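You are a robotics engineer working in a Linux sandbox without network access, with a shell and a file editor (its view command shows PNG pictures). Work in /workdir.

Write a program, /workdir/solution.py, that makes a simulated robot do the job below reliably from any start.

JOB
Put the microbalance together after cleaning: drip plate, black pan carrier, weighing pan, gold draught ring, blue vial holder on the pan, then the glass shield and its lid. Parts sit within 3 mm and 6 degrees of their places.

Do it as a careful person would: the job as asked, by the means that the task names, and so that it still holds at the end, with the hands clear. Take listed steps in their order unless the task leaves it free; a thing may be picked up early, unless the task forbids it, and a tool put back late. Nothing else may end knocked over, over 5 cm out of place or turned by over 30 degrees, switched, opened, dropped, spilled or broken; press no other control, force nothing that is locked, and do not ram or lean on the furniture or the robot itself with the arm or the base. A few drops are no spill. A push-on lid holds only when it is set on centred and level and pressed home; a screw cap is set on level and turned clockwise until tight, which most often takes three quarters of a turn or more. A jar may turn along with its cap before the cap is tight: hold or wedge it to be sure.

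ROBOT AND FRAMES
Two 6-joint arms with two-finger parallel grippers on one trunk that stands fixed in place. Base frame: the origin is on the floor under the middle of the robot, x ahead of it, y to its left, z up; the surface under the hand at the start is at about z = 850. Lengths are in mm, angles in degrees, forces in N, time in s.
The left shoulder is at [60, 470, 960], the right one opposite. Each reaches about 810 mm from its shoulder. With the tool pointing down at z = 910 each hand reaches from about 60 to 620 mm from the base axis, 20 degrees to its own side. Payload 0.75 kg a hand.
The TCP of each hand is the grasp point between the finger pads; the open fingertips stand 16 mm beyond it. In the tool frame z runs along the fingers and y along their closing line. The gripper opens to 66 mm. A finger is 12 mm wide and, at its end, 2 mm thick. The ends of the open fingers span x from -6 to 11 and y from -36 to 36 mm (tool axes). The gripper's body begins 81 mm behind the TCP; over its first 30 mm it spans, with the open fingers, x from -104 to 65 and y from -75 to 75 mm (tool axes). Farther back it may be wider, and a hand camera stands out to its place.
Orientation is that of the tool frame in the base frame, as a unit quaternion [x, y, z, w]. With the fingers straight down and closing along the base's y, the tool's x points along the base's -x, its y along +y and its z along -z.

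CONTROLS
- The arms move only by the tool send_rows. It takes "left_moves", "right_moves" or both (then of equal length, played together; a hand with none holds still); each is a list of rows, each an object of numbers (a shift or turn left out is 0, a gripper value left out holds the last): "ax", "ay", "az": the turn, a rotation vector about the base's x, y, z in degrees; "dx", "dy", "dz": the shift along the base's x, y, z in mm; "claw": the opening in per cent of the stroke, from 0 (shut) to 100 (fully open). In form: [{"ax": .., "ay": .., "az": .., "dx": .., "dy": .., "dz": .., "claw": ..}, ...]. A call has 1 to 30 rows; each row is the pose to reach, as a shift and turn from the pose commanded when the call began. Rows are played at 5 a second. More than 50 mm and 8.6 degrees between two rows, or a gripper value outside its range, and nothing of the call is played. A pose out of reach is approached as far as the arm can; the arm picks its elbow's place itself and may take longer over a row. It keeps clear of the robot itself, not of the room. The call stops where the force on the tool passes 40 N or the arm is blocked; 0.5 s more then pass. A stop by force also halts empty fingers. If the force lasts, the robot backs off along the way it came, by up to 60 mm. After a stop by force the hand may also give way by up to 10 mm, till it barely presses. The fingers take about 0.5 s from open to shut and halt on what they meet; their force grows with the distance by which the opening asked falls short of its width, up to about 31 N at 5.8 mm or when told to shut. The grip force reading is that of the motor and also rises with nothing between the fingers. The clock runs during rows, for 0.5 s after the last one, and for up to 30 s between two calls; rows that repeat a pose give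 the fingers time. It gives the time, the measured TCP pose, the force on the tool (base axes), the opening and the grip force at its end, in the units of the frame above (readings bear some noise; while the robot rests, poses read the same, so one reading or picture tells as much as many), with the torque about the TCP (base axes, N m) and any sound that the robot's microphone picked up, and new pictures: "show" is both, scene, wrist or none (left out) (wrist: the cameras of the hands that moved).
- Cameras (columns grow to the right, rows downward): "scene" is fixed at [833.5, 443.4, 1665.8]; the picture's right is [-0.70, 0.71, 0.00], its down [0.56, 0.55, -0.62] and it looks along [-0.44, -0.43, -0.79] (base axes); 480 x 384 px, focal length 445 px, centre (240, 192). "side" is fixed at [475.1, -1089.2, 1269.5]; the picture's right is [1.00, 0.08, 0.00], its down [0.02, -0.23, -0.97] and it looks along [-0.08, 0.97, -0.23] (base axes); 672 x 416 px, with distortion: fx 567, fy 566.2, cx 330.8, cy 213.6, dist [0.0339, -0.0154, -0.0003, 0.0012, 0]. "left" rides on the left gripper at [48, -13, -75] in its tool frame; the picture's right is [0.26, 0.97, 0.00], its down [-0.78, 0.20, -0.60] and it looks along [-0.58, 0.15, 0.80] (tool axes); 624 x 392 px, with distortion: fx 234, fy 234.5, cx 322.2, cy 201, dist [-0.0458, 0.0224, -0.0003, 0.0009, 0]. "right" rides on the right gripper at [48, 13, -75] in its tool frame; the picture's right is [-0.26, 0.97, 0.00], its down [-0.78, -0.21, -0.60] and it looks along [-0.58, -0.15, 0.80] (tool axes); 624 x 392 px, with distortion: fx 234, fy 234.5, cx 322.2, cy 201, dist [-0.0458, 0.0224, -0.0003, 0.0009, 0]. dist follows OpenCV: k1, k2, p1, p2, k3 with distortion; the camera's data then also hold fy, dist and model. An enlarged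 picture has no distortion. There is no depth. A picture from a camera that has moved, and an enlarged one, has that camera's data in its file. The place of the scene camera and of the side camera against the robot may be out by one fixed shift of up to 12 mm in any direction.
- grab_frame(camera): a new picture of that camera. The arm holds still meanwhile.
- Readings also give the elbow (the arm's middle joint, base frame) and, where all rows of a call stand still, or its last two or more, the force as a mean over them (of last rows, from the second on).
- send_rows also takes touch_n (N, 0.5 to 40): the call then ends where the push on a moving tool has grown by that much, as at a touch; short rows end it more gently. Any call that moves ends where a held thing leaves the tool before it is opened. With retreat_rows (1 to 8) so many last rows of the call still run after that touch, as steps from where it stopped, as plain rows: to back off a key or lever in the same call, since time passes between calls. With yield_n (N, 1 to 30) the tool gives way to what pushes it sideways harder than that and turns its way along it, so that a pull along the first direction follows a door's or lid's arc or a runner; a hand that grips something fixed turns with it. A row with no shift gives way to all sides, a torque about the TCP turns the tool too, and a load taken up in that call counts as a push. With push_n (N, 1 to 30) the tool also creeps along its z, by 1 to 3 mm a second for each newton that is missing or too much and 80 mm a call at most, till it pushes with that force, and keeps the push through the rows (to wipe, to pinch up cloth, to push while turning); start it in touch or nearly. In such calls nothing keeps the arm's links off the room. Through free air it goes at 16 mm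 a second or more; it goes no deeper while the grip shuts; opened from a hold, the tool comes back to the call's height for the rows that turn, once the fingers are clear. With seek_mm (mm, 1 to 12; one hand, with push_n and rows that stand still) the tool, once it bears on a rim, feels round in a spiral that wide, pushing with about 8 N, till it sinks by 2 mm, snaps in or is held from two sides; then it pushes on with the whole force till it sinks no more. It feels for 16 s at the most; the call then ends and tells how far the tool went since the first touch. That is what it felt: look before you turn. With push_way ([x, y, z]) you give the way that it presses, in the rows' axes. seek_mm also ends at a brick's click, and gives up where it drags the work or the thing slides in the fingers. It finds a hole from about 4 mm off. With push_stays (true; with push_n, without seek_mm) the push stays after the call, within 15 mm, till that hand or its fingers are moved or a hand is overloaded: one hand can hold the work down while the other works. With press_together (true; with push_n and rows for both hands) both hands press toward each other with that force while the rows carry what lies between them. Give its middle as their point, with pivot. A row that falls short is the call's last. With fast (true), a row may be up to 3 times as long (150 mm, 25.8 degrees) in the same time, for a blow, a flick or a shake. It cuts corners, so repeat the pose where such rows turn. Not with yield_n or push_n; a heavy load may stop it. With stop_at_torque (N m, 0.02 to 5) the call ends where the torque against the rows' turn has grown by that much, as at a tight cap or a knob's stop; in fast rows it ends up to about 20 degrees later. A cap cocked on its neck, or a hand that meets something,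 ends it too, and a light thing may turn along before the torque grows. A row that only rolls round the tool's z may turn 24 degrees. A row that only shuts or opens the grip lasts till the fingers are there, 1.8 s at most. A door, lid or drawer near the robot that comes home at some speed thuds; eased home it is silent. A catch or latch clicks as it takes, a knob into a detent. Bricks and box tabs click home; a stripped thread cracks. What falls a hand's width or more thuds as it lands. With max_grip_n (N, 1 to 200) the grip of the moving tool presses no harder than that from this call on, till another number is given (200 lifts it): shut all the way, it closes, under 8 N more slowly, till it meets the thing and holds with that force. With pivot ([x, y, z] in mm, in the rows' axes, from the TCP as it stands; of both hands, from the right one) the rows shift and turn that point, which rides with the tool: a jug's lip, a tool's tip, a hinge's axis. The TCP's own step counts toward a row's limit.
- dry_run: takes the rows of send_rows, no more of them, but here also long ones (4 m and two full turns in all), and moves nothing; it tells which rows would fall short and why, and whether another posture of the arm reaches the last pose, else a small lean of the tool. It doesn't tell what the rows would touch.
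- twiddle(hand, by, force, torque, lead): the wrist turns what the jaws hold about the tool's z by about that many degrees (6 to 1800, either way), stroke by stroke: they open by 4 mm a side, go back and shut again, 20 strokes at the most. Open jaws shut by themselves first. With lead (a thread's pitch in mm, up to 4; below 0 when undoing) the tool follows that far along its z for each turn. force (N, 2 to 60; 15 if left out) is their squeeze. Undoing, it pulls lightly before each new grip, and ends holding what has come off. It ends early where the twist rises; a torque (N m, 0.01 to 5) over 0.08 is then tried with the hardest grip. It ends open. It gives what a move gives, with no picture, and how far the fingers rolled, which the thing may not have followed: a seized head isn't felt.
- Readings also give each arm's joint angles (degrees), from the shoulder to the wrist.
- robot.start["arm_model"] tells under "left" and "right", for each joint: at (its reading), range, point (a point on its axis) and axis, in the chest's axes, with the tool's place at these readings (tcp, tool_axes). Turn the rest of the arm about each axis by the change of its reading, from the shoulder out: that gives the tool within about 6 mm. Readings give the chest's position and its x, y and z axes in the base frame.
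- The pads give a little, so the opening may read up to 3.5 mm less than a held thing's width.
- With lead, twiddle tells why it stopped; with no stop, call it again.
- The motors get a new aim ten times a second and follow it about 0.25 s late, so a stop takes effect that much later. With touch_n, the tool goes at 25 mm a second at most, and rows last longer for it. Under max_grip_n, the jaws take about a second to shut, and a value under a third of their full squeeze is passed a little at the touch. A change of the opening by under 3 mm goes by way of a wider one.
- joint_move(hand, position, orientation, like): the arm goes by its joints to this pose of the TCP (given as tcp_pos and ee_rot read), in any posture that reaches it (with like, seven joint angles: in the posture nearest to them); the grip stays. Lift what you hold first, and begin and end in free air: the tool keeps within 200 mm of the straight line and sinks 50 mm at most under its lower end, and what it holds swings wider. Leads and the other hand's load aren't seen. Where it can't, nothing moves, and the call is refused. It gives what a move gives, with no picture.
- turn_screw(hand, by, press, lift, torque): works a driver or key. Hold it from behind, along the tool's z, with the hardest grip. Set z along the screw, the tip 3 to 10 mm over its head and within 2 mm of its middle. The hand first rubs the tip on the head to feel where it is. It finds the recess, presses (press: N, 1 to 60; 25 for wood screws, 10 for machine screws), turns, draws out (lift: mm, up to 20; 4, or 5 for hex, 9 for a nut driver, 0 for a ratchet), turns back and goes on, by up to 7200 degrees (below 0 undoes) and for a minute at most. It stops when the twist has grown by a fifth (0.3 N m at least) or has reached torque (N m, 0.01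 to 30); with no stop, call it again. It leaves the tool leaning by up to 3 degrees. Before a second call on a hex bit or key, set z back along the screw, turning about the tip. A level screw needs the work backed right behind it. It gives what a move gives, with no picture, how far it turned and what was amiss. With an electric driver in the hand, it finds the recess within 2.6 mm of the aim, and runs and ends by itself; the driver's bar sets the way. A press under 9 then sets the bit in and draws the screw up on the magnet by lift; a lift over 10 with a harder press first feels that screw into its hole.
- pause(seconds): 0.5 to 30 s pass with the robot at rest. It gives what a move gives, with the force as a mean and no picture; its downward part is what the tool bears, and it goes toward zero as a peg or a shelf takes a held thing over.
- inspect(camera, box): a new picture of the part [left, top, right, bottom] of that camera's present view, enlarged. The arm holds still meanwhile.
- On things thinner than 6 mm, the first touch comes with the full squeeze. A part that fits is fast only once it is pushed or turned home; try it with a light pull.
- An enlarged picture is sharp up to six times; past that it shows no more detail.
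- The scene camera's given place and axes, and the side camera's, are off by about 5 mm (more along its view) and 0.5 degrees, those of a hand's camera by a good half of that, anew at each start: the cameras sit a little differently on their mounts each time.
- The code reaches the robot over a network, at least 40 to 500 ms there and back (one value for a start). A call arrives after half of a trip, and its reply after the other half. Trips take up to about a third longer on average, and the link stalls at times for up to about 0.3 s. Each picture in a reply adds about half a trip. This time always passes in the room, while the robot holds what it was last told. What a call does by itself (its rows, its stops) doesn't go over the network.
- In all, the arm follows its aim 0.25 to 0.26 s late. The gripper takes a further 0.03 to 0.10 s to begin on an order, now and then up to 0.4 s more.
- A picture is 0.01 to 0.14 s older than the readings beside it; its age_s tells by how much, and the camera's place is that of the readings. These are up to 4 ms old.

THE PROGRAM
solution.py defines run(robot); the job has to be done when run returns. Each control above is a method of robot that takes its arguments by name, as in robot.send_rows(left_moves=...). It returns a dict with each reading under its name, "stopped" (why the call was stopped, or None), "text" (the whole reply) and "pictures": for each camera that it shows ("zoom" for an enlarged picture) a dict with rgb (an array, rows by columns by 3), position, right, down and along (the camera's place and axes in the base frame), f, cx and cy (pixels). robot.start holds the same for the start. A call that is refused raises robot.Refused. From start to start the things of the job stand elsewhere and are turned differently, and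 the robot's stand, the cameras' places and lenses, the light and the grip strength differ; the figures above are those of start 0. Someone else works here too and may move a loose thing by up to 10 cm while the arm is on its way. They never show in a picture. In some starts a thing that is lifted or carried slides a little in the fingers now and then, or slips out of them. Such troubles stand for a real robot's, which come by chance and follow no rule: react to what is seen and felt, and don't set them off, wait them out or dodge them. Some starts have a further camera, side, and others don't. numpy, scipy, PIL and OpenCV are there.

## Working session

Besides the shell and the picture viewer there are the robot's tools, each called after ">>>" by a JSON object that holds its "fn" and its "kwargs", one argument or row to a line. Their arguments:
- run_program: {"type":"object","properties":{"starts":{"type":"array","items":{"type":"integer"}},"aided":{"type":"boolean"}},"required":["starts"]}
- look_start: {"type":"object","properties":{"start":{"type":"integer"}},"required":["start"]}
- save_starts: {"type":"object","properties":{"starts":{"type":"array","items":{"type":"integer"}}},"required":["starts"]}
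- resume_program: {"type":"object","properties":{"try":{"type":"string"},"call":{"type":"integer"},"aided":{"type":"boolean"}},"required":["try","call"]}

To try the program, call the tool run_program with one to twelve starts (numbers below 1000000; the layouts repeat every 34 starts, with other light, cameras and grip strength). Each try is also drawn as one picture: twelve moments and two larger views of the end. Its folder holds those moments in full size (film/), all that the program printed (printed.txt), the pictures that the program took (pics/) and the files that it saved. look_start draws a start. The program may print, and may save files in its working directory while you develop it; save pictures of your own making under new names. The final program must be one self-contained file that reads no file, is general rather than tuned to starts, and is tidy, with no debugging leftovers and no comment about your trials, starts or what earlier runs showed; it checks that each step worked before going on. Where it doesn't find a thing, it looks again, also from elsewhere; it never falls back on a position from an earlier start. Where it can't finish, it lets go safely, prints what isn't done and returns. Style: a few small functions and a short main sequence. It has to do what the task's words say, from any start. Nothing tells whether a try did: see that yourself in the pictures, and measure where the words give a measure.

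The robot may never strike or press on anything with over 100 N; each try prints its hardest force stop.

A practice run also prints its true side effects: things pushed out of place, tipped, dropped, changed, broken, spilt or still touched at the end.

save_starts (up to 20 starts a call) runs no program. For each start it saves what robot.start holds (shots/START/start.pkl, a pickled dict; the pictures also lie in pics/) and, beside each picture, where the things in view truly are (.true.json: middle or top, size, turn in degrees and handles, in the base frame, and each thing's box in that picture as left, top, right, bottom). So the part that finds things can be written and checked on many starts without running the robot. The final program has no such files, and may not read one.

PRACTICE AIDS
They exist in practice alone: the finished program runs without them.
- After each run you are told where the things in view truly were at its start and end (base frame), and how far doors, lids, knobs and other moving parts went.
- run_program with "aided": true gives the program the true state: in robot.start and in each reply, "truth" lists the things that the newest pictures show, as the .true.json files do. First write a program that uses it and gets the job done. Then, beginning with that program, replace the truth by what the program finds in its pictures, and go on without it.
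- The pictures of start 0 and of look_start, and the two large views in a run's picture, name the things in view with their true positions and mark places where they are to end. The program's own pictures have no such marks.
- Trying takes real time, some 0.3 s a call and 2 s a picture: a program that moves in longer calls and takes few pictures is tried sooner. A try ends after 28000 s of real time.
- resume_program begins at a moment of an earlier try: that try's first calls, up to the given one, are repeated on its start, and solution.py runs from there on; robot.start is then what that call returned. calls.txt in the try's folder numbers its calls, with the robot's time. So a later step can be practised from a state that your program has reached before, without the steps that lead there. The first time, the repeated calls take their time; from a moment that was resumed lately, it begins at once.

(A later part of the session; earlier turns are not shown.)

```bash
cd /workdir && wc -l src/* && cat src/1_shapes.py src/2_geometry.py
```

```text
   66 src/1_shapes.py
  156 src/2_geometry.py
  153 src/3_vision.py
  137 src/4_arm.py
   29 src/5_search.py
   74 src/6_bench.py
  139 src/7_plan.py
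  130 src/8_handle.py
  884 total
"""Puts the microbalance together.

The parts are bodies of revolution whose edges are fitted to the cameras' pictures. The same fit tells where
a hand truly is and how a part sits in it; between two looks the arm goes by its own readings.
Lengths are in mm and angles in degrees. A part's origin is the middle of its foot.
"""
import itertools
from collections import namedtuple

import cv2
import numpy as np
from numpy.linalg import inv, norm
from scipy.spatial import ConvexHull
from scipy.spatial.transform import Rotation


def box(xs, ys, zs):
    return np.array(list(itertools.product(xs, ys, zs)), float)


# ---------------------------------------------------------------- what things look like

BENCH_Z = 850.0

# outlines: sections (radius, height). hover, entry, seat: heights of the foot over the bench when it is clear of
# the parts below, when it comes into its fit and when it is home. wall, pad: radius and height at which it is
# gripped. width, jaw: its thickness there, and the opening that goes round it.
Shape = namedtuple('Shape', 'outlines hover entry seat wall pad width jaw')
SHAPES = {
    'drip plate': Shape([[(9.5, 0), (42, 0), (42, 14), (40, 14), (40, 2.5), (27.8, 2.5), (27.8, 7), (26.5, 8.5),
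                          (9.5, 8.5)]], 100, 63, 52, 41, 10, 2, 13),
    'pan carrier': Shape([[(0, 0), (9, 0), (9, 15), (19, 15), (19, 23), (18, 24), (0, 24)]],
                         100, 86, 68, 0, 20, 38, 52),
    'weighing pan': Shape([[(0, 0), (25, 0), (25, 14), (24, 15), (20, 15), (19, 13.5), (19, 8), (0, 8)]],
                          106, 92, 86.5, 0, 9, 50, 62),
    'draught ring': Shape([[(28.5, 0), (31.5, 0), (31.5, 46), (29.5, 46), (28.5, 45)]],
                          113, 61, 54.5, 0, 33, 63, 66),
    'vial holder': Shape([[(0, 0), (18, 0), (18, 4), (10, 4), (10, 40), (7.5, 40), (6.5, 39), (6.5, 6), (0, 6)]],
                         115, 101.5, 94.5, 0, 27, 20, 34),
    'glass shield': Shape([[(44.8, 0), (48.2, 0), (48.2, 6), (44.8, 6)],
                           [(44.8, 94), (48.2, 94), (48.2, 100), (44.8, 100)]], 114, 60, 52, 46.5, 92, 3.4, 18),
    'shield lid': Shape([[(0, 0), (40, 0), (40, 7), (50, 7), (50, 10), (49, 11), (9, 11), (9, 18), (12, 18),
                          (12, 32), (11, 33), (0, 33)]], 166, 152, 145, 0, 24, 24, 38),
}

# The balance and the fume cell behind it, from the foot of the balance's pin; its display faces -x.
BALANCE = [[(0, 51), (53, 51), (53, 59), (50.2, 59), (48.7, 57.5), (48.7, 52), (9, 52), (9, 61), (7, 63), (3, 63),
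            (3, 85), (2, 86), (0, 86)]]
HOUSING = np.vstack([box([-116], [-64, 64], [5, 20]), box([-64, 60], [-64, 64], [5, 50.9])])
FIXTURES = [box([-400, 200], [-900, 900], [-50, 0]), box([115, 200], [-900, 900], [0, 700]),
            box([75, 125], [-232, -168], [245, 345])]
WORKTOP = np.array([[-285, -380], [115, 420]])

# The hand, in the tool frame. A finger is given as if the gripper were shut.
FINGER = np.vstack([box([-1.2, 8.5], [0, 2.4], [15.4]), box([-11, 14.5], [2.7, 14], [-12]),
                    box([-23, 30], [6, 26], [-45]), box([-27, 30], [6, 30], [-75])])
FINGER_EDGES = np.array([[[5, -0.1, 15.45], [-1, 0, 15.35]], [[-1.53, -0.06, 14.27], [-19.81, 4.98, -36.55]],
                         [[8.59, 2.45, 14.64], [14.12, 14.1, -12.44]], [[1.49, 2, -4.23], [-7.97, 4.57, -30.67]],
                         [[2.47, 1.92, -2.99], [5.66, 3.57, -19.48]]])
PALM = [box([-37, 37], [-55, 55], [-100, -78]), box([-30, 30], [-30, 30], [-215, -100]),
        box([-104, -30], [-24, 24], [-150, -85])]
HAND_CAMERA = box([37, 66], [-26, 26], [-100, -68])
PAD = np.array([4.0, 0, 12])
STROKE = 66.0


# ---------------------------------------------------------------- geometry

def pose(place=(0, 0, 0), axes=np.eye(3)):
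    T = np.eye(4)
    T[:3, :3], T[:3, 3] = axes, place
    return T


def apply(T, points):
    return np.asarray(points, float) @ T[:3, :3].T + T[:3, 3]


def unit(v):
    return v / (norm(v, axis=-1, keepdims=True) + 1e-12)


def euler(order, *angles):
    R = np.eye(3)
    for axis, angle in zip(order, np.radians(angles)):
        c, s = np.cos(angle), np.sin(angle)
        R = R @ ([[c, -s, 0], [s, c, 0], [0, 0, 1]] if axis == 'Z' else [[c, 0, s], [0, 1, 0], [-s, 0, c]])
    return R


def turn_between(A, B):
    """The rotation vector that takes the axes of pose A to those of pose B."""
    return Rotation.from_matrix(B[:3, :3] @ A[:3, :3].T).as_rotvec(degrees=True)


def twist(turn, shift, pivot):
    R = Rotation.from_rotvec(turn, degrees=True).as_matrix()
    return pose(pivot + shift - R @ pivot, R)


def raised(T, by):
    return pose((0, 0, by)) @ T


def bearing(v):
    return np.degrees(np.arctan2(v[1], v[0]))


def lean(T):
    return float(np.degrees(np.arccos(min(1, T[2, 2]))))


def circle(radius, z, step):
    a = np.linspace(0, 2 * np.pi, max(12, int(2 * np.pi * radius / step)), endpoint=False)
    return np.c_[radius * np.cos(a), radius * np.sin(a), np.full_like(a, z)]


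def faces(points):
    return np.unique(ConvexHull(points).equations.round(6), axis=0)


def skin(hulls, step=9):
    """Points spread over convex hulls."""
    points = np.vstack([np.linspace(a, b, 30) for hull in hulls for a, b in itertools.combinations(hull, 2)])
    depth = np.min([(points @ f[:, :3].T + f[:, 3]).max(1) for f in map(faces, hulls)], axis=0)
    points = points[depth > -0.5]
    return points[np.unique((points / step).round(), axis=0, return_index=True)[1]]


class Frame:
    """A pose, which may ride on another frame."""

    def __init__(self, local=np.eye(4), parent=None):
        self.local, self.parent = np.array(local), parent

    @property
    def T(self):
        return self.parent.T @ self.local if self.parent else self.local

    @property
    def place(self):
        return self.T[:3, 3].copy()

    def put(self, T):
        self.local = inv(self.parent.T) @ T if self.parent else np.array(T)

    def attach(self, parent):
        T, self.parent = self.T, parent
        self.put(T)

    def rides_on(self, other):
        return self is other or bool(self.parent and self.parent.rides_on(other))


class Body(Frame):
    """A solid of revolved outlines and convex hulls, with straight edges on it."""

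    def __init__(self, outlines=(), hulls=(), lines=(), parent=None):
        super().__init__(parent=parent)
        self.outlines = [np.array(outline, float) for outline in outlines]
        self.hulls = [faces(hull) for hull in hulls]
        self.lines = lines
        rims = [rim for outline in outlines for rim in outline]
        self.tops = [a for a in rims if not any(b != a and b[0] >= a[0] and b[1] >= a[1] for b in rims)]
        self.corners = np.vstack([*hulls, *(circle(r, z, 15) for o in self.outlines for r, z in o)])

    def edges(self, eye, step):
        """Points along the edges and contours as seen from the eye, and their tangents, in the body's frame."""
        points, tangents, lines = [], [], list(self.lines)
        far, toward = norm(eye[:2]), np.arctan2(eye[1], eye[0])
        for outline in self.outlines:
            out = unit(np.roll(outline, -1, 0) - outline)[:, ::-1] * [1, -1]
            outline = outline + 0.03 * unit(out + np.roll(out, 1, 0))
            for (r, z), (r2, z2), normal in zip(outline, np.roll(outline, -1, 0), out):
                if r > 1:
                    points.append(circle(r, z, step))
                    tangents.append(np.cross([0, 0, 1], points[-1]) / r)
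                if normal[0] > 0.99 and z2 - z > 2.5 and far > r:
                    for a in toward + np.arccos(r / far) * np.array([-1, 1]):
                        lines.append([[q * np.cos(a), q * np.sin(a), h] for q, h in ((r + 0.02, z), (r2 + 0.02, z2))])
        for a, b in np.array(lines):
            count = max(1, int(norm(b - a) / step))
            points.append(np.linspace(a, b, 2 * count + 1)[1::2])
            tangents.append(np.tile(unit(b - a), (count, 1)))
        return np.vstack(points), np.vstack(tangents)

    def hides(self, points, eye):
        """Which of the points this body hides from the eye."""
        points, eye = apply(inv(self.T), points), apply(inv(self.T), eye)
        middle = self.corners.mean(0)
        near = norm(np.cross(unit(eye - points), eye - middle), axis=1) < norm(self.corners - middle, axis=1).max() + 2
        p, d = points[near], eye - points[near]
        hit = np.zeros(len(p), bool)
        for f in self.hulls:
            slope = d @ f[:, :3].T + 1e-9
            t = -(p @ f[:, :3].T + f[:, 3]) / slope
            hit |= np.where(slope < 0, t, 0).max(1).clip(0) < np.where(slope > 0, t, 1).min(1).clip(None, 1)
        dd, pd, pp = ((u[:, :2] * v[:, :2]).sum(1, keepdims=True) for u, v in ((d, d), (p, d), (p, p)))
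        for outline in self.outlines:
            (r, z), (dr, dz) = outline.T, (np.roll(outline, -1, 0) - outline + [0, 1e-6]).T
            t, dt = (z - p[:, 2:]) / (d[:, 2:] + 1e-9), dz / (d[:, 2:] + 1e-9)
            a, b, c = dd * dt ** 2 - dr ** 2 + 1e-15, (dd * t + pd) * dt - r * dr, dd * t ** 2 + 2 * pd * t + pp - r ** 2
            root = np.sqrt((b * b - a * c).clip(0))
            for u in ((-b - root) / a, (-b + root) / a):
                hit |= ((root > 0) & (u >= 0) & (u <= 1) & (t + u * dt > 0) & (t + u * dt < 1)).any(1)
        near[near] = hit
        return near

    def distance(self, points):
        """How far the points keep from the body. All that lies under a revolved top counts as solid."""
        p = apply(inv(self.T), points)
        gaps = [np.maximum(norm(p[:, :2], axis=1) - r, p[:, 2] - z) for r, z in self.tops]
        return np.min(gaps + [(p @ f[:, :3].T + f[:, 3]).max(1) for f in self.hulls], axis=0)


class Part(Body):
    def __init__(self, name):
        self.name, self.shape = name, SHAPES[name]
        super().__init__(self.shape.outlines)
        self.radius, self.height = np.vstack(self.outlines).max(0)
```

```bash
cd /workdir && cat src/3_vision.py src/4_arm.py
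```

```text
# ---------------------------------------------------------------- fitting bodies to pictures

Edges = namedtuple('Edges', 'view body points pixels normals pull')
Freedom = namedtuple('Freedom', 'frame moves pivot')
RANDOM = np.random.default_rng(0)


def picture_pose(picture):
    u, _, v = np.linalg.svd(np.c_[picture['right'], picture['down'], picture['along']])
    return pose(picture['position'], u @ v)


class View:
    """A picture without distortion, its gradients and the frame of the camera that took it."""

    def __init__(self, picture, camera):
        self.camera, self.f, self.rgb = camera, picture['f'], picture['rgb']
        self.centre = np.array([picture['cx'], picture['cy']]) - 0.5
        self.size = np.array(self.rgb.shape[1::-1])
        if picture.get('dist') is not None:
            lens, ideal = (np.array([[self.f, 0, self.centre[0]], [0, fy, self.centre[1]], [0, 0, 1]])
                           for fy in (picture['fy'], self.f))
            maps = cv2.initUndistortRectifyMap(lens, np.array(picture['dist'], float), None, ideal,
                                               self.rgb.shape[1::-1], cv2.CV_32FC1)
            self.rgb = cv2.remap(self.rgb, *maps, cv2.INTER_CUBIC, borderMode=cv2.BORDER_REPLICATE)
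        self.tone = cv2.GaussianBlur(np.sqrt(self.rgb.astype(np.float32) + 10) * 22, (0, 0), 0.8)
        self.gx, self.gy = cv2.Scharr(self.tone, -1, 1, 0) / 32, cv2.Scharr(self.tone, -1, 0, 1) / 32
        self.noise = max(0.3, float(np.percentile(np.sqrt((self.gx ** 2 + self.gy ** 2).mean(2)), 30)))

    def project(self, points):
        p = apply(inv(self.camera.T), points)
        depth = p[..., 2].clip(1)
        return self.centre + self.f * p[..., :2] / depth[..., None], depth

    def edges(self, body, solids, spacing, framed=True):
        """The edges of a body that should show here. `pull` is the pixels across an edge per mm of shift."""
        T, axes, eye = body.T, self.camera.T[:3, :3], self.camera.place
        step = max(0.7, spacing * norm(apply(T, body.corners.mean(0)) - eye) / self.f)
        points, tangents = body.edges(apply(inv(T), eye), step)
        points, tangents = apply(T, points), tangents @ T[:3, :3].T
        pixels, depth = self.project(points)
        shown = (depth > 10) & (((pixels > 2) & (pixels < self.size - 3)).all(1) | (not framed))
        for solid in solids:
            if shown.any():
                shown[shown] = ~solid.hides(points[shown], eye)
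        across = np.cross(points - eye, tangents)[shown] @ axes
        across /= norm(across[:, :2], axis=1, keepdims=True) + 1e-12
        pull = across @ axes.T * (self.f / depth[shown])[:, None]
        return Edges(self, body, points[shown], pixels[shown], across[:, :2], pull)

    def peaks(self, edges, reach):
        """Offsets and strengths of the picture's edges that run along the given ones, within `reach` pixels."""
        steps = np.arange(-reach - 1, reach + 2)
        x, y = np.float32(edges.pixels.T[..., None] + edges.normals.T[..., None] * steps)
        gx, gy = (cv2.remap(g, x, y, cv2.INTER_LINEAR) for g in (self.gx, self.gy))
        nx, ny = np.float32(edges.normals.T[..., None, None])
        across, along = (np.sqrt((g ** 2).mean(2)) for g in (gx * nx + gy * ny, gx * ny - gy * nx))
        before, here, after = across[:, :-2], across[:, 1:-1], across[:, 2:]
        clear = (here - 1.5 * along[:, 1:-1] - self.noise).clip(0) * ((here > before) & (here >= after))
        offset = steps[1:-1] + (clear > 0) * 0.5 * (before - after) / np.minimum(before - 2 * here + after, -1e-6)
        best = np.argsort(-clear, axis=1)[:, :max(4, reach // 4)]
        return (np.take_along_axis(a, best, 1) for a in (np.float32(offset), clear / (clear + 3 * self.noise)))


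def free(frame, shift=0.0, turn=0.0, pivot=None, axes=np.eye(3)):
    """Lets a fit move a frame; shift and turn are the likely errors of its present pose, along the given axes."""
    spread = np.r_[np.ones(3) * turn, np.ones(3) * shift]
    return Freedom(frame, (np.kron(np.eye(2), axes) * spread)[:, spread > 0], frame.place if pivot is None else pivot)


def slopes(edges, freedoms):
    """Pixels across each edge for a unit step of each freedom."""
    return np.hstack([(edges.body.rides_on(frame) - edges.view.camera.rides_on(frame))
                      * np.c_[np.radians(np.cross(edges.points - pivot, edges.pull)), edges.pull] @ moves
                      for frame, moves, pivot in freedoms])


def best_step(J, offsets, strengths, reach, count, done, gain=0.15):
    """Anneals `count` random guesses; gives the step that lays most edges on peaks, and each edge's support."""
    size, rows, grid = J.shape[1], np.arange(len(J)), np.arange(-reach, reach + 0.1, 0.5, dtype=np.float32)

    def scatter(n, pixels):
        spread = inv(np.eye(size) + J.T @ J / len(J) * min(size, 6) / pixels ** 2)
        return RANDOM.standard_normal((n, size)) @ np.linalg.cholesky(spread).T

    x = np.vstack([np.zeros(size), scatter(count - 1, reach / 1.5)])
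    for width in np.geomspace(max(reach / 6, 1), 0.8, 4 if count > 1 else 2).tolist():
        near = strengths[:, None] * np.exp(-0.5 * ((grid[:, None] - offsets[:, None]) / width) ** 2)
        weights, aims = near.max(2), np.take_along_axis(offsets, near.argmax(2), 1)
        weights[:, [0, -1]] = 0
        for _ in range(4):
            moved = np.float32(x) @ J.T
            at = np.rint((moved + reach) * 2).astype(int).clip(0, 4 * reach)
            w = weights[rows, at]
            score = gain * w.sum(1) - 0.5 * ((x + done) ** 2).sum(1)
            stiff = np.eye(size) + gain / width ** 2 * ((w[:, None] * J.T) @ J)
            force = gain / width ** 2 * (w * (aims[rows, at] - moved)) @ J - (x + done)
            x = x + np.linalg.solve(stiff, force[..., None])[..., 0]
        order = np.argsort(-score)
        step, support, keep = x[order[0]], w[order[0]], x[order[:max(1, count // 6)]]
        x = np.vstack([keep, np.repeat(keep, 2, 0) + scatter(2 * len(keep), 3 * width)]) if count > 1 else keep
    return step, support, inv(stiff[order[0]])


def fit(views, bodies, solids, freedoms, reach, spacing=5):
    """Moves the free frames till the bodies' edges lie on those of the pictures, up to `reach` pixels away."""
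    done = np.zeros(sum(f.moves.shape[1] for f in freedoms))
    stages = [(r, min(400, 8 * r)) for r in (reach, reach // 3, reach // 8) if r > 5] + [(4, 1), (3, 1)]
    for reach, count in stages:
        seen = [view.edges(body, solids, spacing * (1 + (reach > 30))) for view in views for body in bodies]
        seen = [edges for edges in seen if len(edges.points)]
        if not seen:
            return
        J = np.float32(np.vstack([slopes(edges, freedoms) for edges in seen]))
        offsets, strengths = map(np.vstack, zip(*(edges.view.peaks(edges, reach) for edges in seen)))
        step, _, cov = best_step(J, offsets, strengths, reach, count, done)
        done += step
        for frame, moves, pivot in freedoms:
            motion, step = moves @ step[:moves.shape[1]], step[moves.shape[1]:]
            frame.put(twist(motion[:3], motion[3:], pivot) @ frame.T)
    return cov


def match(views, body, solids):
    """The share of the body's unhidden edges that the pictures bear out, and how many edge points that covers."""
    support = [np.zeros(0)]
    for view in views:
        edges = view.edges(body, solids, 4)
        if len(edges.points):
            offsets, strengths = view.peaks(edges, 3)
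            support.append((strengths * np.exp(-0.5 * offsets ** 2)).max(1))
    support = np.concatenate(support)
    return float(support.sum() / (len(support) + 5)), len(support)


class Camera(Frame):
    def __init__(self, robot, name, parent=None):
        super().__init__(parent=parent)
        self.robot, self.name = robot, name
        self.put(picture_pose(robot.start['pictures'][name]))
        self.first = View(robot.start['pictures'][name], self)

    def look(self, points=None, margin=8):
        """A new picture, enlarged on the given points with a margin in pixels."""
        size = self.first.size
        pixels = np.array([(0, 0), size]) if points is None else self.first.project(points)[0].clip(0, size)
        low, high = pixels.min(0), pixels.max(0)
        span = size * np.clip(((high - low + 2 * margin) / size).max(), 1 / 6, 1)
        corner = np.clip((low + high - span) / 2, 0, size - span)
        reply = self.robot.inspect(camera=self.name, box=[int(v) for v in (*corner, *(corner + span))])
        return View(reply['pictures']['zoom'], self)


# ---------------------------------------------------------------- the arms

PLAY = np.array([0.09, 1.05, 0.33, 0.1, 0.1, 0.1])  # by so much a joint's command leads it before it moves
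SLACK = np.array([0.03, 0.2, 0.08, 0.1, 0.1, 0.3])  # smaller moves are not worth making
FINGER_SKIN, PALM_SKIN = skin([FINGER], 8), skin(PALM + [HAND_CAMERA], 14)


class Trouble(Exception):
    """A step did not work out."""


class Arm:
    """One arm. Its joints are: turn, shoulder, elbow (both from upright), forearm roll, wrist pitch, tool roll."""

    def __init__(self, robot, side):
        self.robot, self.side = robot, side
        model = robot.start['arm_model'][side]
        chain = np.array([model['point'][1], model['point'][3], model['point'][5], model['tcp']])
        self.shoulder = chain[0] + robot.start['chest position']
        self.upper, self.fore, self.hand = norm(np.diff(chain, axis=0), axis=1)
        self.read = Frame()
        self.tool = Frame(parent=self.read)
        self.fingers = [Body(hulls=[FINGER * [1, s, 1]], lines=FINGER_EDGES * [1, s, 1], parent=self.tool)
                        for s in (1, -1)]
        self.links = [Body(hulls=[box([-35, 35], [-35, 35], [0, length])]) for length in (self.upper, self.fore)]
        self.links.append(Body(hulls=PALM))
        self.solids = self.fingers + self.links
        self.lead, self.load = np.zeros(6), None
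        self.note(robot.start)
        self.camera = Camera(robot, side, self.tool)

    def note(self, reply):
        axes = Rotation.from_quat(reply[self.side + '_ee_rot']).as_matrix()
        self.read.local = pose(reply[self.side + '_tcp_pos'], axes)
        self.opening = reply[self.side + '_gripper_width']
        self.q = self.joints(self.tool.T)
        for finger, s in zip(self.fingers, (1, -1)):
            finger.local = pose((0, s * self.opening / 2, 0))
        self.pose_links(self.q)

    def pose_links(self, q):
        for link, T in zip(self.links, (*self.chain(q)[:2], self.true_pose(q))):
            link.local = T

    def chain(self, q):
        """The poses of the upper arm, the forearm and the tool as it would be read."""
        upper = pose(self.shoulder, euler('ZY', q[0], q[1]))
        fore = upper @ pose((0, 0, self.upper), euler('Y', q[2]))
        return upper, fore, fore @ pose((0, 0, self.fore), euler('ZYZ', *q[3:])) @ pose((0, 0, self.hand))

    def true_pose(self, q):
        return self.chain(q)[2] @ self.tool.local

    def wrist(self, T):
        return apply(T @ inv(self.tool.local), (0, 0, -self.hand)) - self.shoulder

    def joints(self, T):
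        """The joint angles that truly bring the tool to T, or as near as the arm reaches."""
        x, y, z = self.wrist(T)
        a, b = self.upper, self.fore
        bend = np.arccos(np.clip((x * x + y * y + z * z - a * a - b * b) / (2 * a * b), -1, 1))
        rise = np.arctan2(np.hypot(x, y), z) - np.arctan2(b * np.sin(bend), a + b * np.cos(bend))
        q = np.degrees([np.arctan2(y, x), rise, bend])
        R = euler('ZY', q[0], q[1] + q[2]).T @ (T @ inv(self.tool.local))[:3, :3]
        return np.r_[q, np.degrees([np.arctan2(R[1, 2], R[0, 2]), np.arccos(R[2, 2]), np.arctan2(R[2, 1], -R[2, 0])])]

    def within_reach(self, T, limit=592):
        """T, drawn in level toward the shoulder if the arm would be overstretched."""
        wrist = self.wrist(T)
        excess = norm(wrist[:2]) - np.sqrt(max(0, limit ** 2 - wrist[2] ** 2))
        return pose((*(-max(0, excess) * unit(wrist[:2])), 0)) @ T

    def skin(self, opening, load=None):
        """Points on the hand, and on the part that it holds, in the tool frame."""
        finger = FINGER_SKIN + [0, opening / 2, 0]
        held = [apply(load.local, circle(load.radius, z, 8)) for z in (0, load.height)] if load else []
        return np.vstack([finger, finger * [1, -1, 1], PALM_SKIN, *held])

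    def line(self, start, end):
        """Joint angles along the straight way between two poses."""
        turn, shift = turn_between(start, end), (end - start)[:3, 3]
        parts = np.linspace(0, 1, int(norm(shift) / 25) + 2)[1:]
        return [self.joints(self.within_reach(twist(turn * t, shift * t, start[:3, 3]) @ start)) for t in parts]

    def send(self, rows, **options):
        reply = self.robot.send_rows(**{self.side + '_moves': rows}, **options)
        self.note(reply)
        if reply['stopped']:
            self.lead = np.zeros(6)
            raise Trouble('a move was stopped: ' + reply['stopped'])

    def drive(self, path, step=35):
        """Takes the joints through the path, each led by its play. The shoulder always arrives from above."""
        if path[-1][1] < [self.q, *path][-2][1] - SLACK[1]:
            path = [*path[:-1], path[-1] - [0, 0.8, 0, 0, 0, 0], path[-1]]
        aims, q, lead = [self.q + self.lead], self.q, self.lead
        for target in path:
            moving = abs(target - q) > SLACK
            turned = np.where(moving, np.sign(target - q) * PLAY, lead)
            aims += [q + turned] * int(abs(turned - lead).max() > 0.5) + [target + turned]
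            q, lead = target, turned
        poses = [self.chain(aims[0])[2]]
        for a, b in zip(aims, aims[1:]):
            fine = [self.chain(q)[2] for q in np.linspace(a, b, 5)]
            count = max(max(norm((B - A)[:3, 3]) / step, norm(turn_between(A, B)) / 7) for A, B in zip(fine, fine[1:]))
            poses += [self.chain(q)[2] for q in np.linspace(a, b, int(4 * count) + 2)[1:]]
        poses.append(poses[-1])
        for i in range(0, len(poses) - 1, 30):
            origin, rest = poses[i], poses[i + 1:i + 31]
            steps = [np.r_[(T - origin)[:3, 3], turn_between(origin, T)].tolist() for T in rest]
            self.send([dict(zip(('dx', 'dy', 'dz', 'ax', 'ay', 'az'), s)) for s in steps])
        self.lead = lead

    def miss(self, goal, point):
        return apply(goal, point) - apply(self.tool.T, point)

    def shift(self, goal, point, step=10):
        """One straight move that brings a point of the tool to where the goal pose has it."""
        T = self.tool.T
        trace('  shift', self.miss(goal, point), round(norm(turn_between(T, goal)), 1))  #DBG
        self.drive(self.line(T, goal if norm(turn_between(T, goal)) > 1.2 else pose(self.miss(goal, point)) @ T), step)
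        trace('    left', self.miss(goal, point))  #DBG

    def home_in(self, goal, point, across):
        """Comes down on the goal in short stages, which the joints follow best, till it is that near sideways."""
        for _ in range(10):
            miss = self.miss(goal, point)
            aligned = norm(miss[:2]) < across and norm(turn_between(self.tool.T, goal)) < 2
            if aligned and abs(miss[2]) < 2:
                return
            over = -miss[2]
            self.shift(raised(goal, 0 if 2 < over < 10 or aligned and over < 10 else 5), point)

    def jaws(self, opening):
        self.send([{'claw': float(np.clip(100 * opening / STROKE, 0, 100))}] * 2)
```

```bash
cd /workdir && cat src/5_search.py src/6_*.py src/7_*.py src/8_*.py
```

```text
# ---------------------------------------------------------------- searching the bench

CELL, TILE = 2, 100  # a search map's cells in mm, and the cells along a tile that shares one template


def doubled(x, y):
    """A direction without its sign, as the cosine and sine of twice its angle."""
    return np.stack([x * x - y * y, 2 * x * y], -1)


def votes(view, body, corner, tiles):
    """A map of how well the picture's edges agree with the body standing at each cell of the bench."""
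    field = doubled(view.gx, view.gy).mean(2)
    field /= norm(field, axis=2, keepdims=True) + (4 * view.noise) ** 2
    lens = np.array([[view.f, 0, view.centre[0]], [0, view.f, view.centre[1]], [0, 0, 1]]) @ inv(view.camera.T)[:3]
    total, was = np.zeros((tiles[1] * TILE, tiles[0] * TILE), np.float32), body.T
    for i, j in itertools.product(*map(range, tiles)):
        origin = np.r_[corner + CELL * TILE * np.array([i, j]), BENCH_Z]
        body.put(pose(origin + [CELL * TILE / 2, CELL * TILE / 2, 0]))
        edges = view.edges(body, [body], 3, framed=False)
        tile = total[j * TILE:(j + 1) * TILE, i * TILE:(i + 1) * TILE]
        for point, normal in zip(edges.points - body.place + origin, np.float32(doubled(*edges.normals.T))):
            warp = lens @ np.array([[CELL, 0, point[0]], [0, CELL, point[1]], [0, 0, point[2]], [0, 0, 1]])
            tile += cv2.warpPerspective(field, warp, (TILE, TILE), flags=cv2.WARP_INVERSE_MAP | cv2.INTER_LINEAR) @ normal
        tile /= len(edges.points) + 10
    body.put(was)
    return total


# ---------------------------------------------------------------- seeing the bench

class Bench:
    """All that is known about the room: the arms, the cameras, the balance and the parts."""

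    def __init__(self, robot):
        self.arms = [Arm(robot, side) for side in ('left', 'right')]
        self.cameras = [Camera(robot, name) for name in ('scene', 'side') if name in robot.start['pictures']]
        self.balance = Body(BALANCE, [HOUSING])
        self.room = Body(hulls=FIXTURES, parent=self.balance)
        self.parts = [Part(name) for name in SHAPES]
        for arm in self.arms:
            fit([arm.camera.first], arm.fingers, [], [free(arm.camera, 3, 0.2)], reach=25, spacing=3)

    def resting(self):
        return [self.balance] + [part for part in self.parts if not any(part is arm.load for arm in self.arms)]

    def solids(self):
        return [self.balance, *self.parts, *(solid for arm in self.arms for solid in arm.solids)]

    def seat(self, part):
        return self.balance.place + [0, 0, part.shape.seat]

    def overview(self):
        """Enlarged pictures of the right, middle and left of the worktop from each fixed camera."""
        (x0, y0), (x1, y1) = WORKTOP
        cuts = np.linspace(y0, y1, 4)
        return [camera.look(apply(self.balance.T, box([x0, x1], [a, b], [0, 80])), 10)
                for camera in self.cameras for a, b in zip(cuts, cuts[1:])]

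    def calibrate(self, views):
        """Fits the fixed cameras and all that stands on the bench to each other."""
        bodies = self.resting()
        for camera in self.cameras:
            fit([v for v in views if v.camera is camera], bodies, self.solids(), [free(camera, 8, 0.5)], 40)
        freedoms = [free(camera, 3, 0.3) for camera in self.cameras] + [free(b, (1.5, 1.5, 0)) for b in bodies]
        fit(views, bodies, self.solids(), freedoms, 5)
        shown('calibrate', self, views, bodies)  #DBG

    def sight_part(self, arm, part, rough):
        """Finds the hand's true pose from how its camera sees the part that it is about to take."""
        view = arm.camera.look(apply(part.T, part.corners), 60 if rough else 30)
        bodies, solids = self.resting(), self.solids()
        before('sight_part', self, [view], arm, part, rough)  #DBG
        if rough:
            fit([view], bodies, solids, [free(arm.tool, 6, 2.5)], 72)
        fit([view], bodies, solids, [free(arm.tool, 1.5, 0.7), free(part, (1, 1, 0))], 12)
        shown('sight_part', self, [view], [part], arm)  #DBG
        if match([view], part, solids)[0] < 0.42:
            raise Trouble('the %s is not where it was' % part.name)

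    def sight_load(self, arm, place, rough):
        """Finds how the held part lies in the hand, and the hand's true pose over the place where it is to go."""
        part, bodies, solids = arm.load, self.resting(), self.solids()
        points = np.vstack([apply(part.T, part.corners), place + circle(55, 0, 20)])
        views = [arm.camera.look(points, 30 if rough else 15)]
        views += [camera.look(points, 10 if rough else 4) for camera in self.cameras]
        before('sight_load', self, views, arm, place, rough)  #DBG

        def in_hand(scale):
            axes = euler('Z', bearing(arm.tool.T[:3, 1]) - 90)
            turn = np.array([4 if part.shape.wall else 1, 5, 0])
            return free(part, scale * np.array([2.5, 0.5, 2.5]), scale * turn, apply(arm.tool.T, PAD), axes)

        fit(views[:1], [part], solids, [in_hand(1)], 45 if rough else 18)
        if rough:
            fit(views, bodies + [part], solids, [free(arm.tool, 6, 2.5)], 72)
        aims = [free(camera, turn=0.02) for camera in self.cameras]
        fit(views, bodies + [part], solids, [free(arm.tool, 1.5, 0.7), in_hand(0.5), *aims], 12)
        shown('sight_load', self, views, [part, self.balance], arm)  #DBG
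        if match(views, part, solids)[0] < 0.4:
            raise Trouble('the %s cannot be made out in the hand' % part.name)


# ---------------------------------------------------------------- choosing grips and ways

TILTS = (10, 20, 30, 35, 40, 45, 50, 55, 60)
HEADINGS = (0, 15, -15, 30, -30, 45, -45, 60, -60, 80, -80)
CLEAR = 15
Move = namedtuple('Move', 'cost arm grip start end')


def grips(part):
    """Poses of the tool in the part's frame, from upright to leaning far out, each with its cost."""
    shape = part.shape
    for tilt, side in itertools.product(TILTS, (1, -1) if shape.wall else (0,)):
        axes = euler('Y', 180 - tilt)
        yield ((tilt - 20) / 10) ** 2, pose([0, side * shape.wall, shape.pad] - axes @ PAD, axes)


def strain(q):
    """What a posture costs for being near the joints' limits, full stretch or a straight wrist."""
    spare = np.array([q[2] - 20, 150 - q[2], q[4] - 15, 120 - q[4], 100 - abs(q[3]), 160 - abs(q[5]), 78 - q[1]])
    return np.inf if spare.min() < 0 else (((18 - spare[:4]).clip(0) / 5) ** 2).sum()


def gaps(points, obstacles):
    return np.min([obstacle.distance(points) for obstacle in obstacles], axis=0)


def best_hold(bench, arm, part, grip, place):
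    """The cheapest way round to hold the part level at a place: its cost and the pose of the tool."""
    others = [body for body in bench.resting() if body is not part] + [bench.room]
    points = arm.skin(part.shape.jaw)
    wanted = np.minimum(2 + 0.12 * norm(points - PAD, axis=1), CLEAR)
    ahead = bearing(place - arm.shoulder) - bearing(grip[:3, 1]) + 90
    best = (np.inf, None)
    for heading in HEADINGS:
        T = pose(place, euler('Z', ahead + heading)) @ grip
        cost = strain(arm.joints(T)) + (heading / 35) ** 2 + 30 * (norm(arm.wrist(raised(T, 40))) > 594)
        if cost < best[0]:
            tips = norm(points - PAD, axis=1) < 25
            placed = apply(T, points)
            gap = gaps(placed, others)
            if place[2] > BENCH_Z + 20:
                gap[tips] = CLEAR
            gap = np.minimum(gap, bench.room.distance(placed + [0, 0, 70]))
            cost += max(0, (wanted - gap).max()) ** 2 / 2 + 200 * (gap.min() < 0.5)
            best = min(best, (cost, T), key=lambda option: option[0])
    return best


def best_move(bench, part, start, end):
    """The cheapest way for one hand to carry the part between two places."""
    best = Move(np.inf, None, None, None, None)
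    for arm, (cost, grip) in itertools.product(bench.arms, grips(part)):
        ends = []
        for place in (end, start):
            if cost < best.cost:
                more, T = best_hold(bench, arm, part, grip, place)
                cost, ends = cost + more, [T] + ends
        if cost < best.cost:
            best = Move(cost, arm, grip, *ends)
    return best


def free_spots(bench, part, count=6):
    """Places on the bench that both arms reach and where the part would stand clear of everything."""
    (x0, y0), (x1, y1) = WORKTOP + np.array([[20], [-20]]) + part.radius * np.array([[1], [-1]])
    spots = apply(bench.balance.T, box(np.arange(x0, x1, 10), np.arange(y0, y1, 10), [0]))
    others = [body for body in bench.resting() if body is not part]
    room = np.min([gaps(spots + [0, 0, z], others) for z in (-40, 8)], axis=0) - part.radius
    far = np.max([norm((spots - arm.shoulder)[:, :2], axis=1) for arm in bench.arms], axis=0)
    chosen = []
    for i in np.argsort(far - 4 * room.clip(0, 50)):
        if room[i] > 14 and all(norm(spots[i] - spot) > 45 for spot in chosen) and len(chosen) < count:
            chosen.append(spots[i])
    return chosen


def next_move(bench, part):
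    """Straight to the seat if one hand can do that well, else to a spot from where it can. Gives move and place."""
    seat = bench.seat(part)
    direct = best_move(bench, part, part.place, seat)
    options = [(direct.cost, direct, seat)]
    for spot in free_spots(bench, part) if direct.cost > 15 else []:
        first = best_move(bench, part, part.place, spot)
        options.append((first.cost + best_move(bench, part, spot, seat).cost + 15, first, spot))
    cost, move, place = min(options, key=lambda option: option[0])
    trace('plan', part.name, move.arm and move.arm.side, 'cost', round(cost, 1), round(direct.cost, 1), 'to', place, 'tilt', move.arm and round(180 - lean(move.grip)), move.arm and move.arm.joints(move.start), move.arm and move.arm.joints(move.end))  #DBG
    if cost > 150:
        raise Trouble('no hand can get at the ' + part.name)
    return move, place


def clearance(bench, arm, poses):
    points = arm.skin(arm.opening, arm.load)
    return gaps(np.vstack([apply(T, points) for T in poses]), bench.resting() + [bench.room]).min()


def above(bench, arm, T):
    """The lowest pose over T at which the hand and its load are well clear of everything."""
    poses = [arm.within_reach(raised(T, rise)) for rise in range(0, 130, 5)]
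    return max(poses, key=lambda T: min(CLEAR + 3, clearance(bench, arm, [T])))


def travel(bench, arm, goal):
    """Moves the hand to the goal by the lowest way that is clear."""
    start, best = arm.tool.T, (-np.inf, None)
    wanted = min(CLEAR, clearance(bench, arm, [start, goal]) - 1)
    for up, down, back in sorted(itertools.product(range(0, 200, 20), range(0, 160, 20), (0, 70)), key=sum):
        first, last = arm.within_reach(raised(start, up)), arm.within_reach(raised(goal, down))
        a, b = arm.joints(first), arm.joints(last)
        middle = arm.true_pose((a + b) / 2)
        middle = arm.joints(pose((*(-back * unit(arm.wrist(middle)[:2])), 0)) @ middle)
        across = np.vstack([np.linspace(a, middle, 14), np.linspace(middle, b, 14)])
        rise, fall = arm.line(start, first), arm.line(last, goal)
        gap = clearance(bench, arm, [arm.true_pose(q) for q in (*rise, *across, *fall)])
        best = max(best, (gap, [*rise, middle, b, *fall]), key=lambda option: option[0])
        if gap >= wanted:
            break
    trace('travel', arm.side, up, down, back, round(best[0], 1))  #DBG
    if best[0] < min(wanted, 6):
        raise Trouble('there is no clear way')
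    arm.drive(best[1])


def park(bench, arm):
    """Draws the arm back to where it is out of the other's way and hides least from the fixed cameras."""
    outward = np.sign(arm.shoulder[1])
    worktop = box(np.arange(220, 640, 40), np.arange(-280, 520, 40), [BENCH_Z + 30])

    def hidden(q):
        arm.pose_links(q)
        return sum(np.any([solid.hides(worktop, camera.place) for solid in arm.links], axis=0).sum()
                   for camera in bench.cameras) + abs(q[0]) / 10

    q = min((np.array([outward * turn, -12, 100, 0, 92, 0]) for turn in (0, 30, 60, 90)), key=hidden)
    arm.pose_links(arm.q)
    if abs(q - arm.q).max() > 8:
        travel(bench, arm, arm.true_pose(q))


# ---------------------------------------------------------------- handling

def level_at(arm, place):
    """The pose of the tool that holds its load level at a place, turned as it is now."""
    part = arm.load
    axis = part.T[:3, 2]
    T = twist(unit(np.cross(axis, [0, 0, 1])) * lean(part.T), 0, part.place) @ arm.tool.T
    return pose(place - part.place) @ T


def rise(bench, arm):
    arm.drive(arm.line(arm.tool.T, above(bench, arm, arm.tool.T)), step=15)


def check_grip(arm, part):
    if abs(arm.opening - part.shape.width + 1.2) > 1 + part.shape.width / 7:
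        raise Trouble('the hand does not hold the %s' % part.name)


def pick(bench, part, move):
    arm, shape = move.arm, part.shape
    offset, over = pose(-part.place) @ move.start, part.height - shape.pad + 11
    arm.jaws(shape.jaw)
    travel(bench, arm, above(bench, arm, raised(move.start, over + 10)))
    bench.sight_part(arm, part, rough=True)
    arm.shift(raised(pose(part.place) @ offset, over + 5), PAD)
    bench.sight_part(arm, part, rough=False)
    goal = pose(part.place) @ offset
    arm.home_in(raised(goal, over), PAD, min(1.5, (shape.jaw - shape.width) / 3.5))
    for height in (4, 0, 0):
        if arm.miss(goal, PAD)[2] < -height - 1.2:
            arm.shift(raised(goal, height), PAD)
    arm.jaws(0)
    trace('grip', part.name, arm.opening, apply(inv(part.T), apply(arm.tool.T, PAD)))  #DBG
    check_grip(arm, part)
    arm.load = part
    part.attach(arm.tool)
    axis, pad = part.local[:3, 2], apply(inv(part.local), PAD)
    part.local = twist(np.cross([0, 1, 0], axis) * np.degrees(axis[1]), 0, PAD) @ part.local
    part.local[1, 3] -= np.sign(move.grip[1, 3]) * shape.wall + apply(part.local, (0, 0, pad[2]))[1]
    rise(bench, arm)
    check_grip(arm, part)


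def insert(arm, place):
    """Lowers the held part to its place. Gives the height at which it came to rest above that."""
    part, stalls = arm.load, 0
    while part.place[2] > place[2] + 0.8 and stalls < 2:
        z = part.place[2]
        step = min(z - place[2], 3 if stalls else 5)
        arm.shift(level_at(arm, np.r_[place[:2], z - step]), part.local[:3, 3], step=3)
        stalls = stalls + 1 if z - part.place[2] < 0.4 * step else 0
    return part.place[2] - place[2]


def put(bench, part, move, place):
    arm, shape = move.arm, part.shape
    on_seat = place[2] > BENCH_Z + 20
    hover, entry = (shape.hover - shape.seat, shape.entry - shape.seat) if on_seat else (25, 2)
    travel(bench, arm, raised(move.end, hover + 4))
    check_grip(arm, part)
    bench.sight_load(arm, place, rough=True)
    if hover > entry + 20:
        arm.home_in(level_at(arm, place + [0, 0, hover - 6]), part.local[:3, 3], 1.5)
    for attempt in range(4):
        arm.shift(level_at(arm, place + [0, 0, entry + 8]), part.local[:3, 3])
        bench.sight_load(arm, place, rough=False)
        arm.home_in(level_at(arm, place + [0, 0, entry + 2.5]), part.local[:3, 3], 0.8 if on_seat else 3)
        insert(arm, place)
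        bench.sight_load(arm, place, rough=False)
        if part.place[2] < place[2] + 2:
            break
        trace('BLOCKED', part.place - place)  #DBG
    else:
        raise Trouble('the %s does not go home' % part.name)
    arm.jaws(min(shape.jaw, shape.width + 8))
    part.attach(None)
    arm.load = None
    part.put(pose(np.r_[part.place[:2], place[2]]))
    rise(bench, arm)
    view = arm.camera.look(apply(part.T, part.corners), 40)
    fit([view], bench.resting(), bench.solids(), [free(arm.tool, 1.5, 0.7), free(part, 1.5, (2, 2, 0))], 18)
    shown('released', bench, [view], [part], arm)  #DBG
    trace('result', part.name, part.place - place, round(lean(part.T), 1))  #DBG


def run(robot):
    bench = Bench(robot)
    truth = _S['truth']
    bench.balance.put(pose(np.r_[truth['microbalance']['centre'][:2], BENCH_Z] + [28, 0, 0]))
    for part in bench.parts:
        part.put(pose(np.r_[truth[part.name]['centre'][:2], BENCH_Z]))
    for arm in bench.arms:
        park(bench, arm)
    bench.calibrate(bench.overview())
    offset = bench.balance.place - np.r_[truth['microbalance']['centre'][:2], BENCH_Z] - [28, 0, 0]
    for part in bench.parts:
        for leg in range(5):
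            try:
                move, place = next_move(bench, part)
                for arm in bench.arms:
                    if arm is not move.arm:
                        park(bench, arm)
                pick(bench, part, move)
                put(bench, part, move, place)
                if place[2] > BENCH_Z + 20:
                    break
            except Trouble as trouble:
                trace('TROUBLE', trouble, move.arm.opening)
                print('TROUBLE', trouble)
                arm = move.arm
                shown('trouble', bench, [c.look() for c in [arm.camera] + bench.cameras], [part], arm)
                if arm.load and arm.opening > 1:
                    return
                arm.load = None
                part.attach(None)
                part.put(pose((0, 0, 0)))
                arm.jaws(max(arm.opening, 20))
                arm.drive(arm.line(arm.tool.T, raised(arm.tool.T, 40)))
                park(bench, arm)
                views = bench.overview()
                t = truth[part.name]
                trace('TRUTH', t)
                part.put(pose(np.r_[t['centre'][:2], t['foot_top_z'][0]] + offset))
                shown('after trouble', bench, views, [part])
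                if t['tilt'] > 10 or t['foot_top_z'][0] < 840:
                    return
                fit(views, [part], bench.solids(), [free(part, (1.5, 1.5, 0))], 10)
    for arm in bench.arms:
        park(bench, arm)
```

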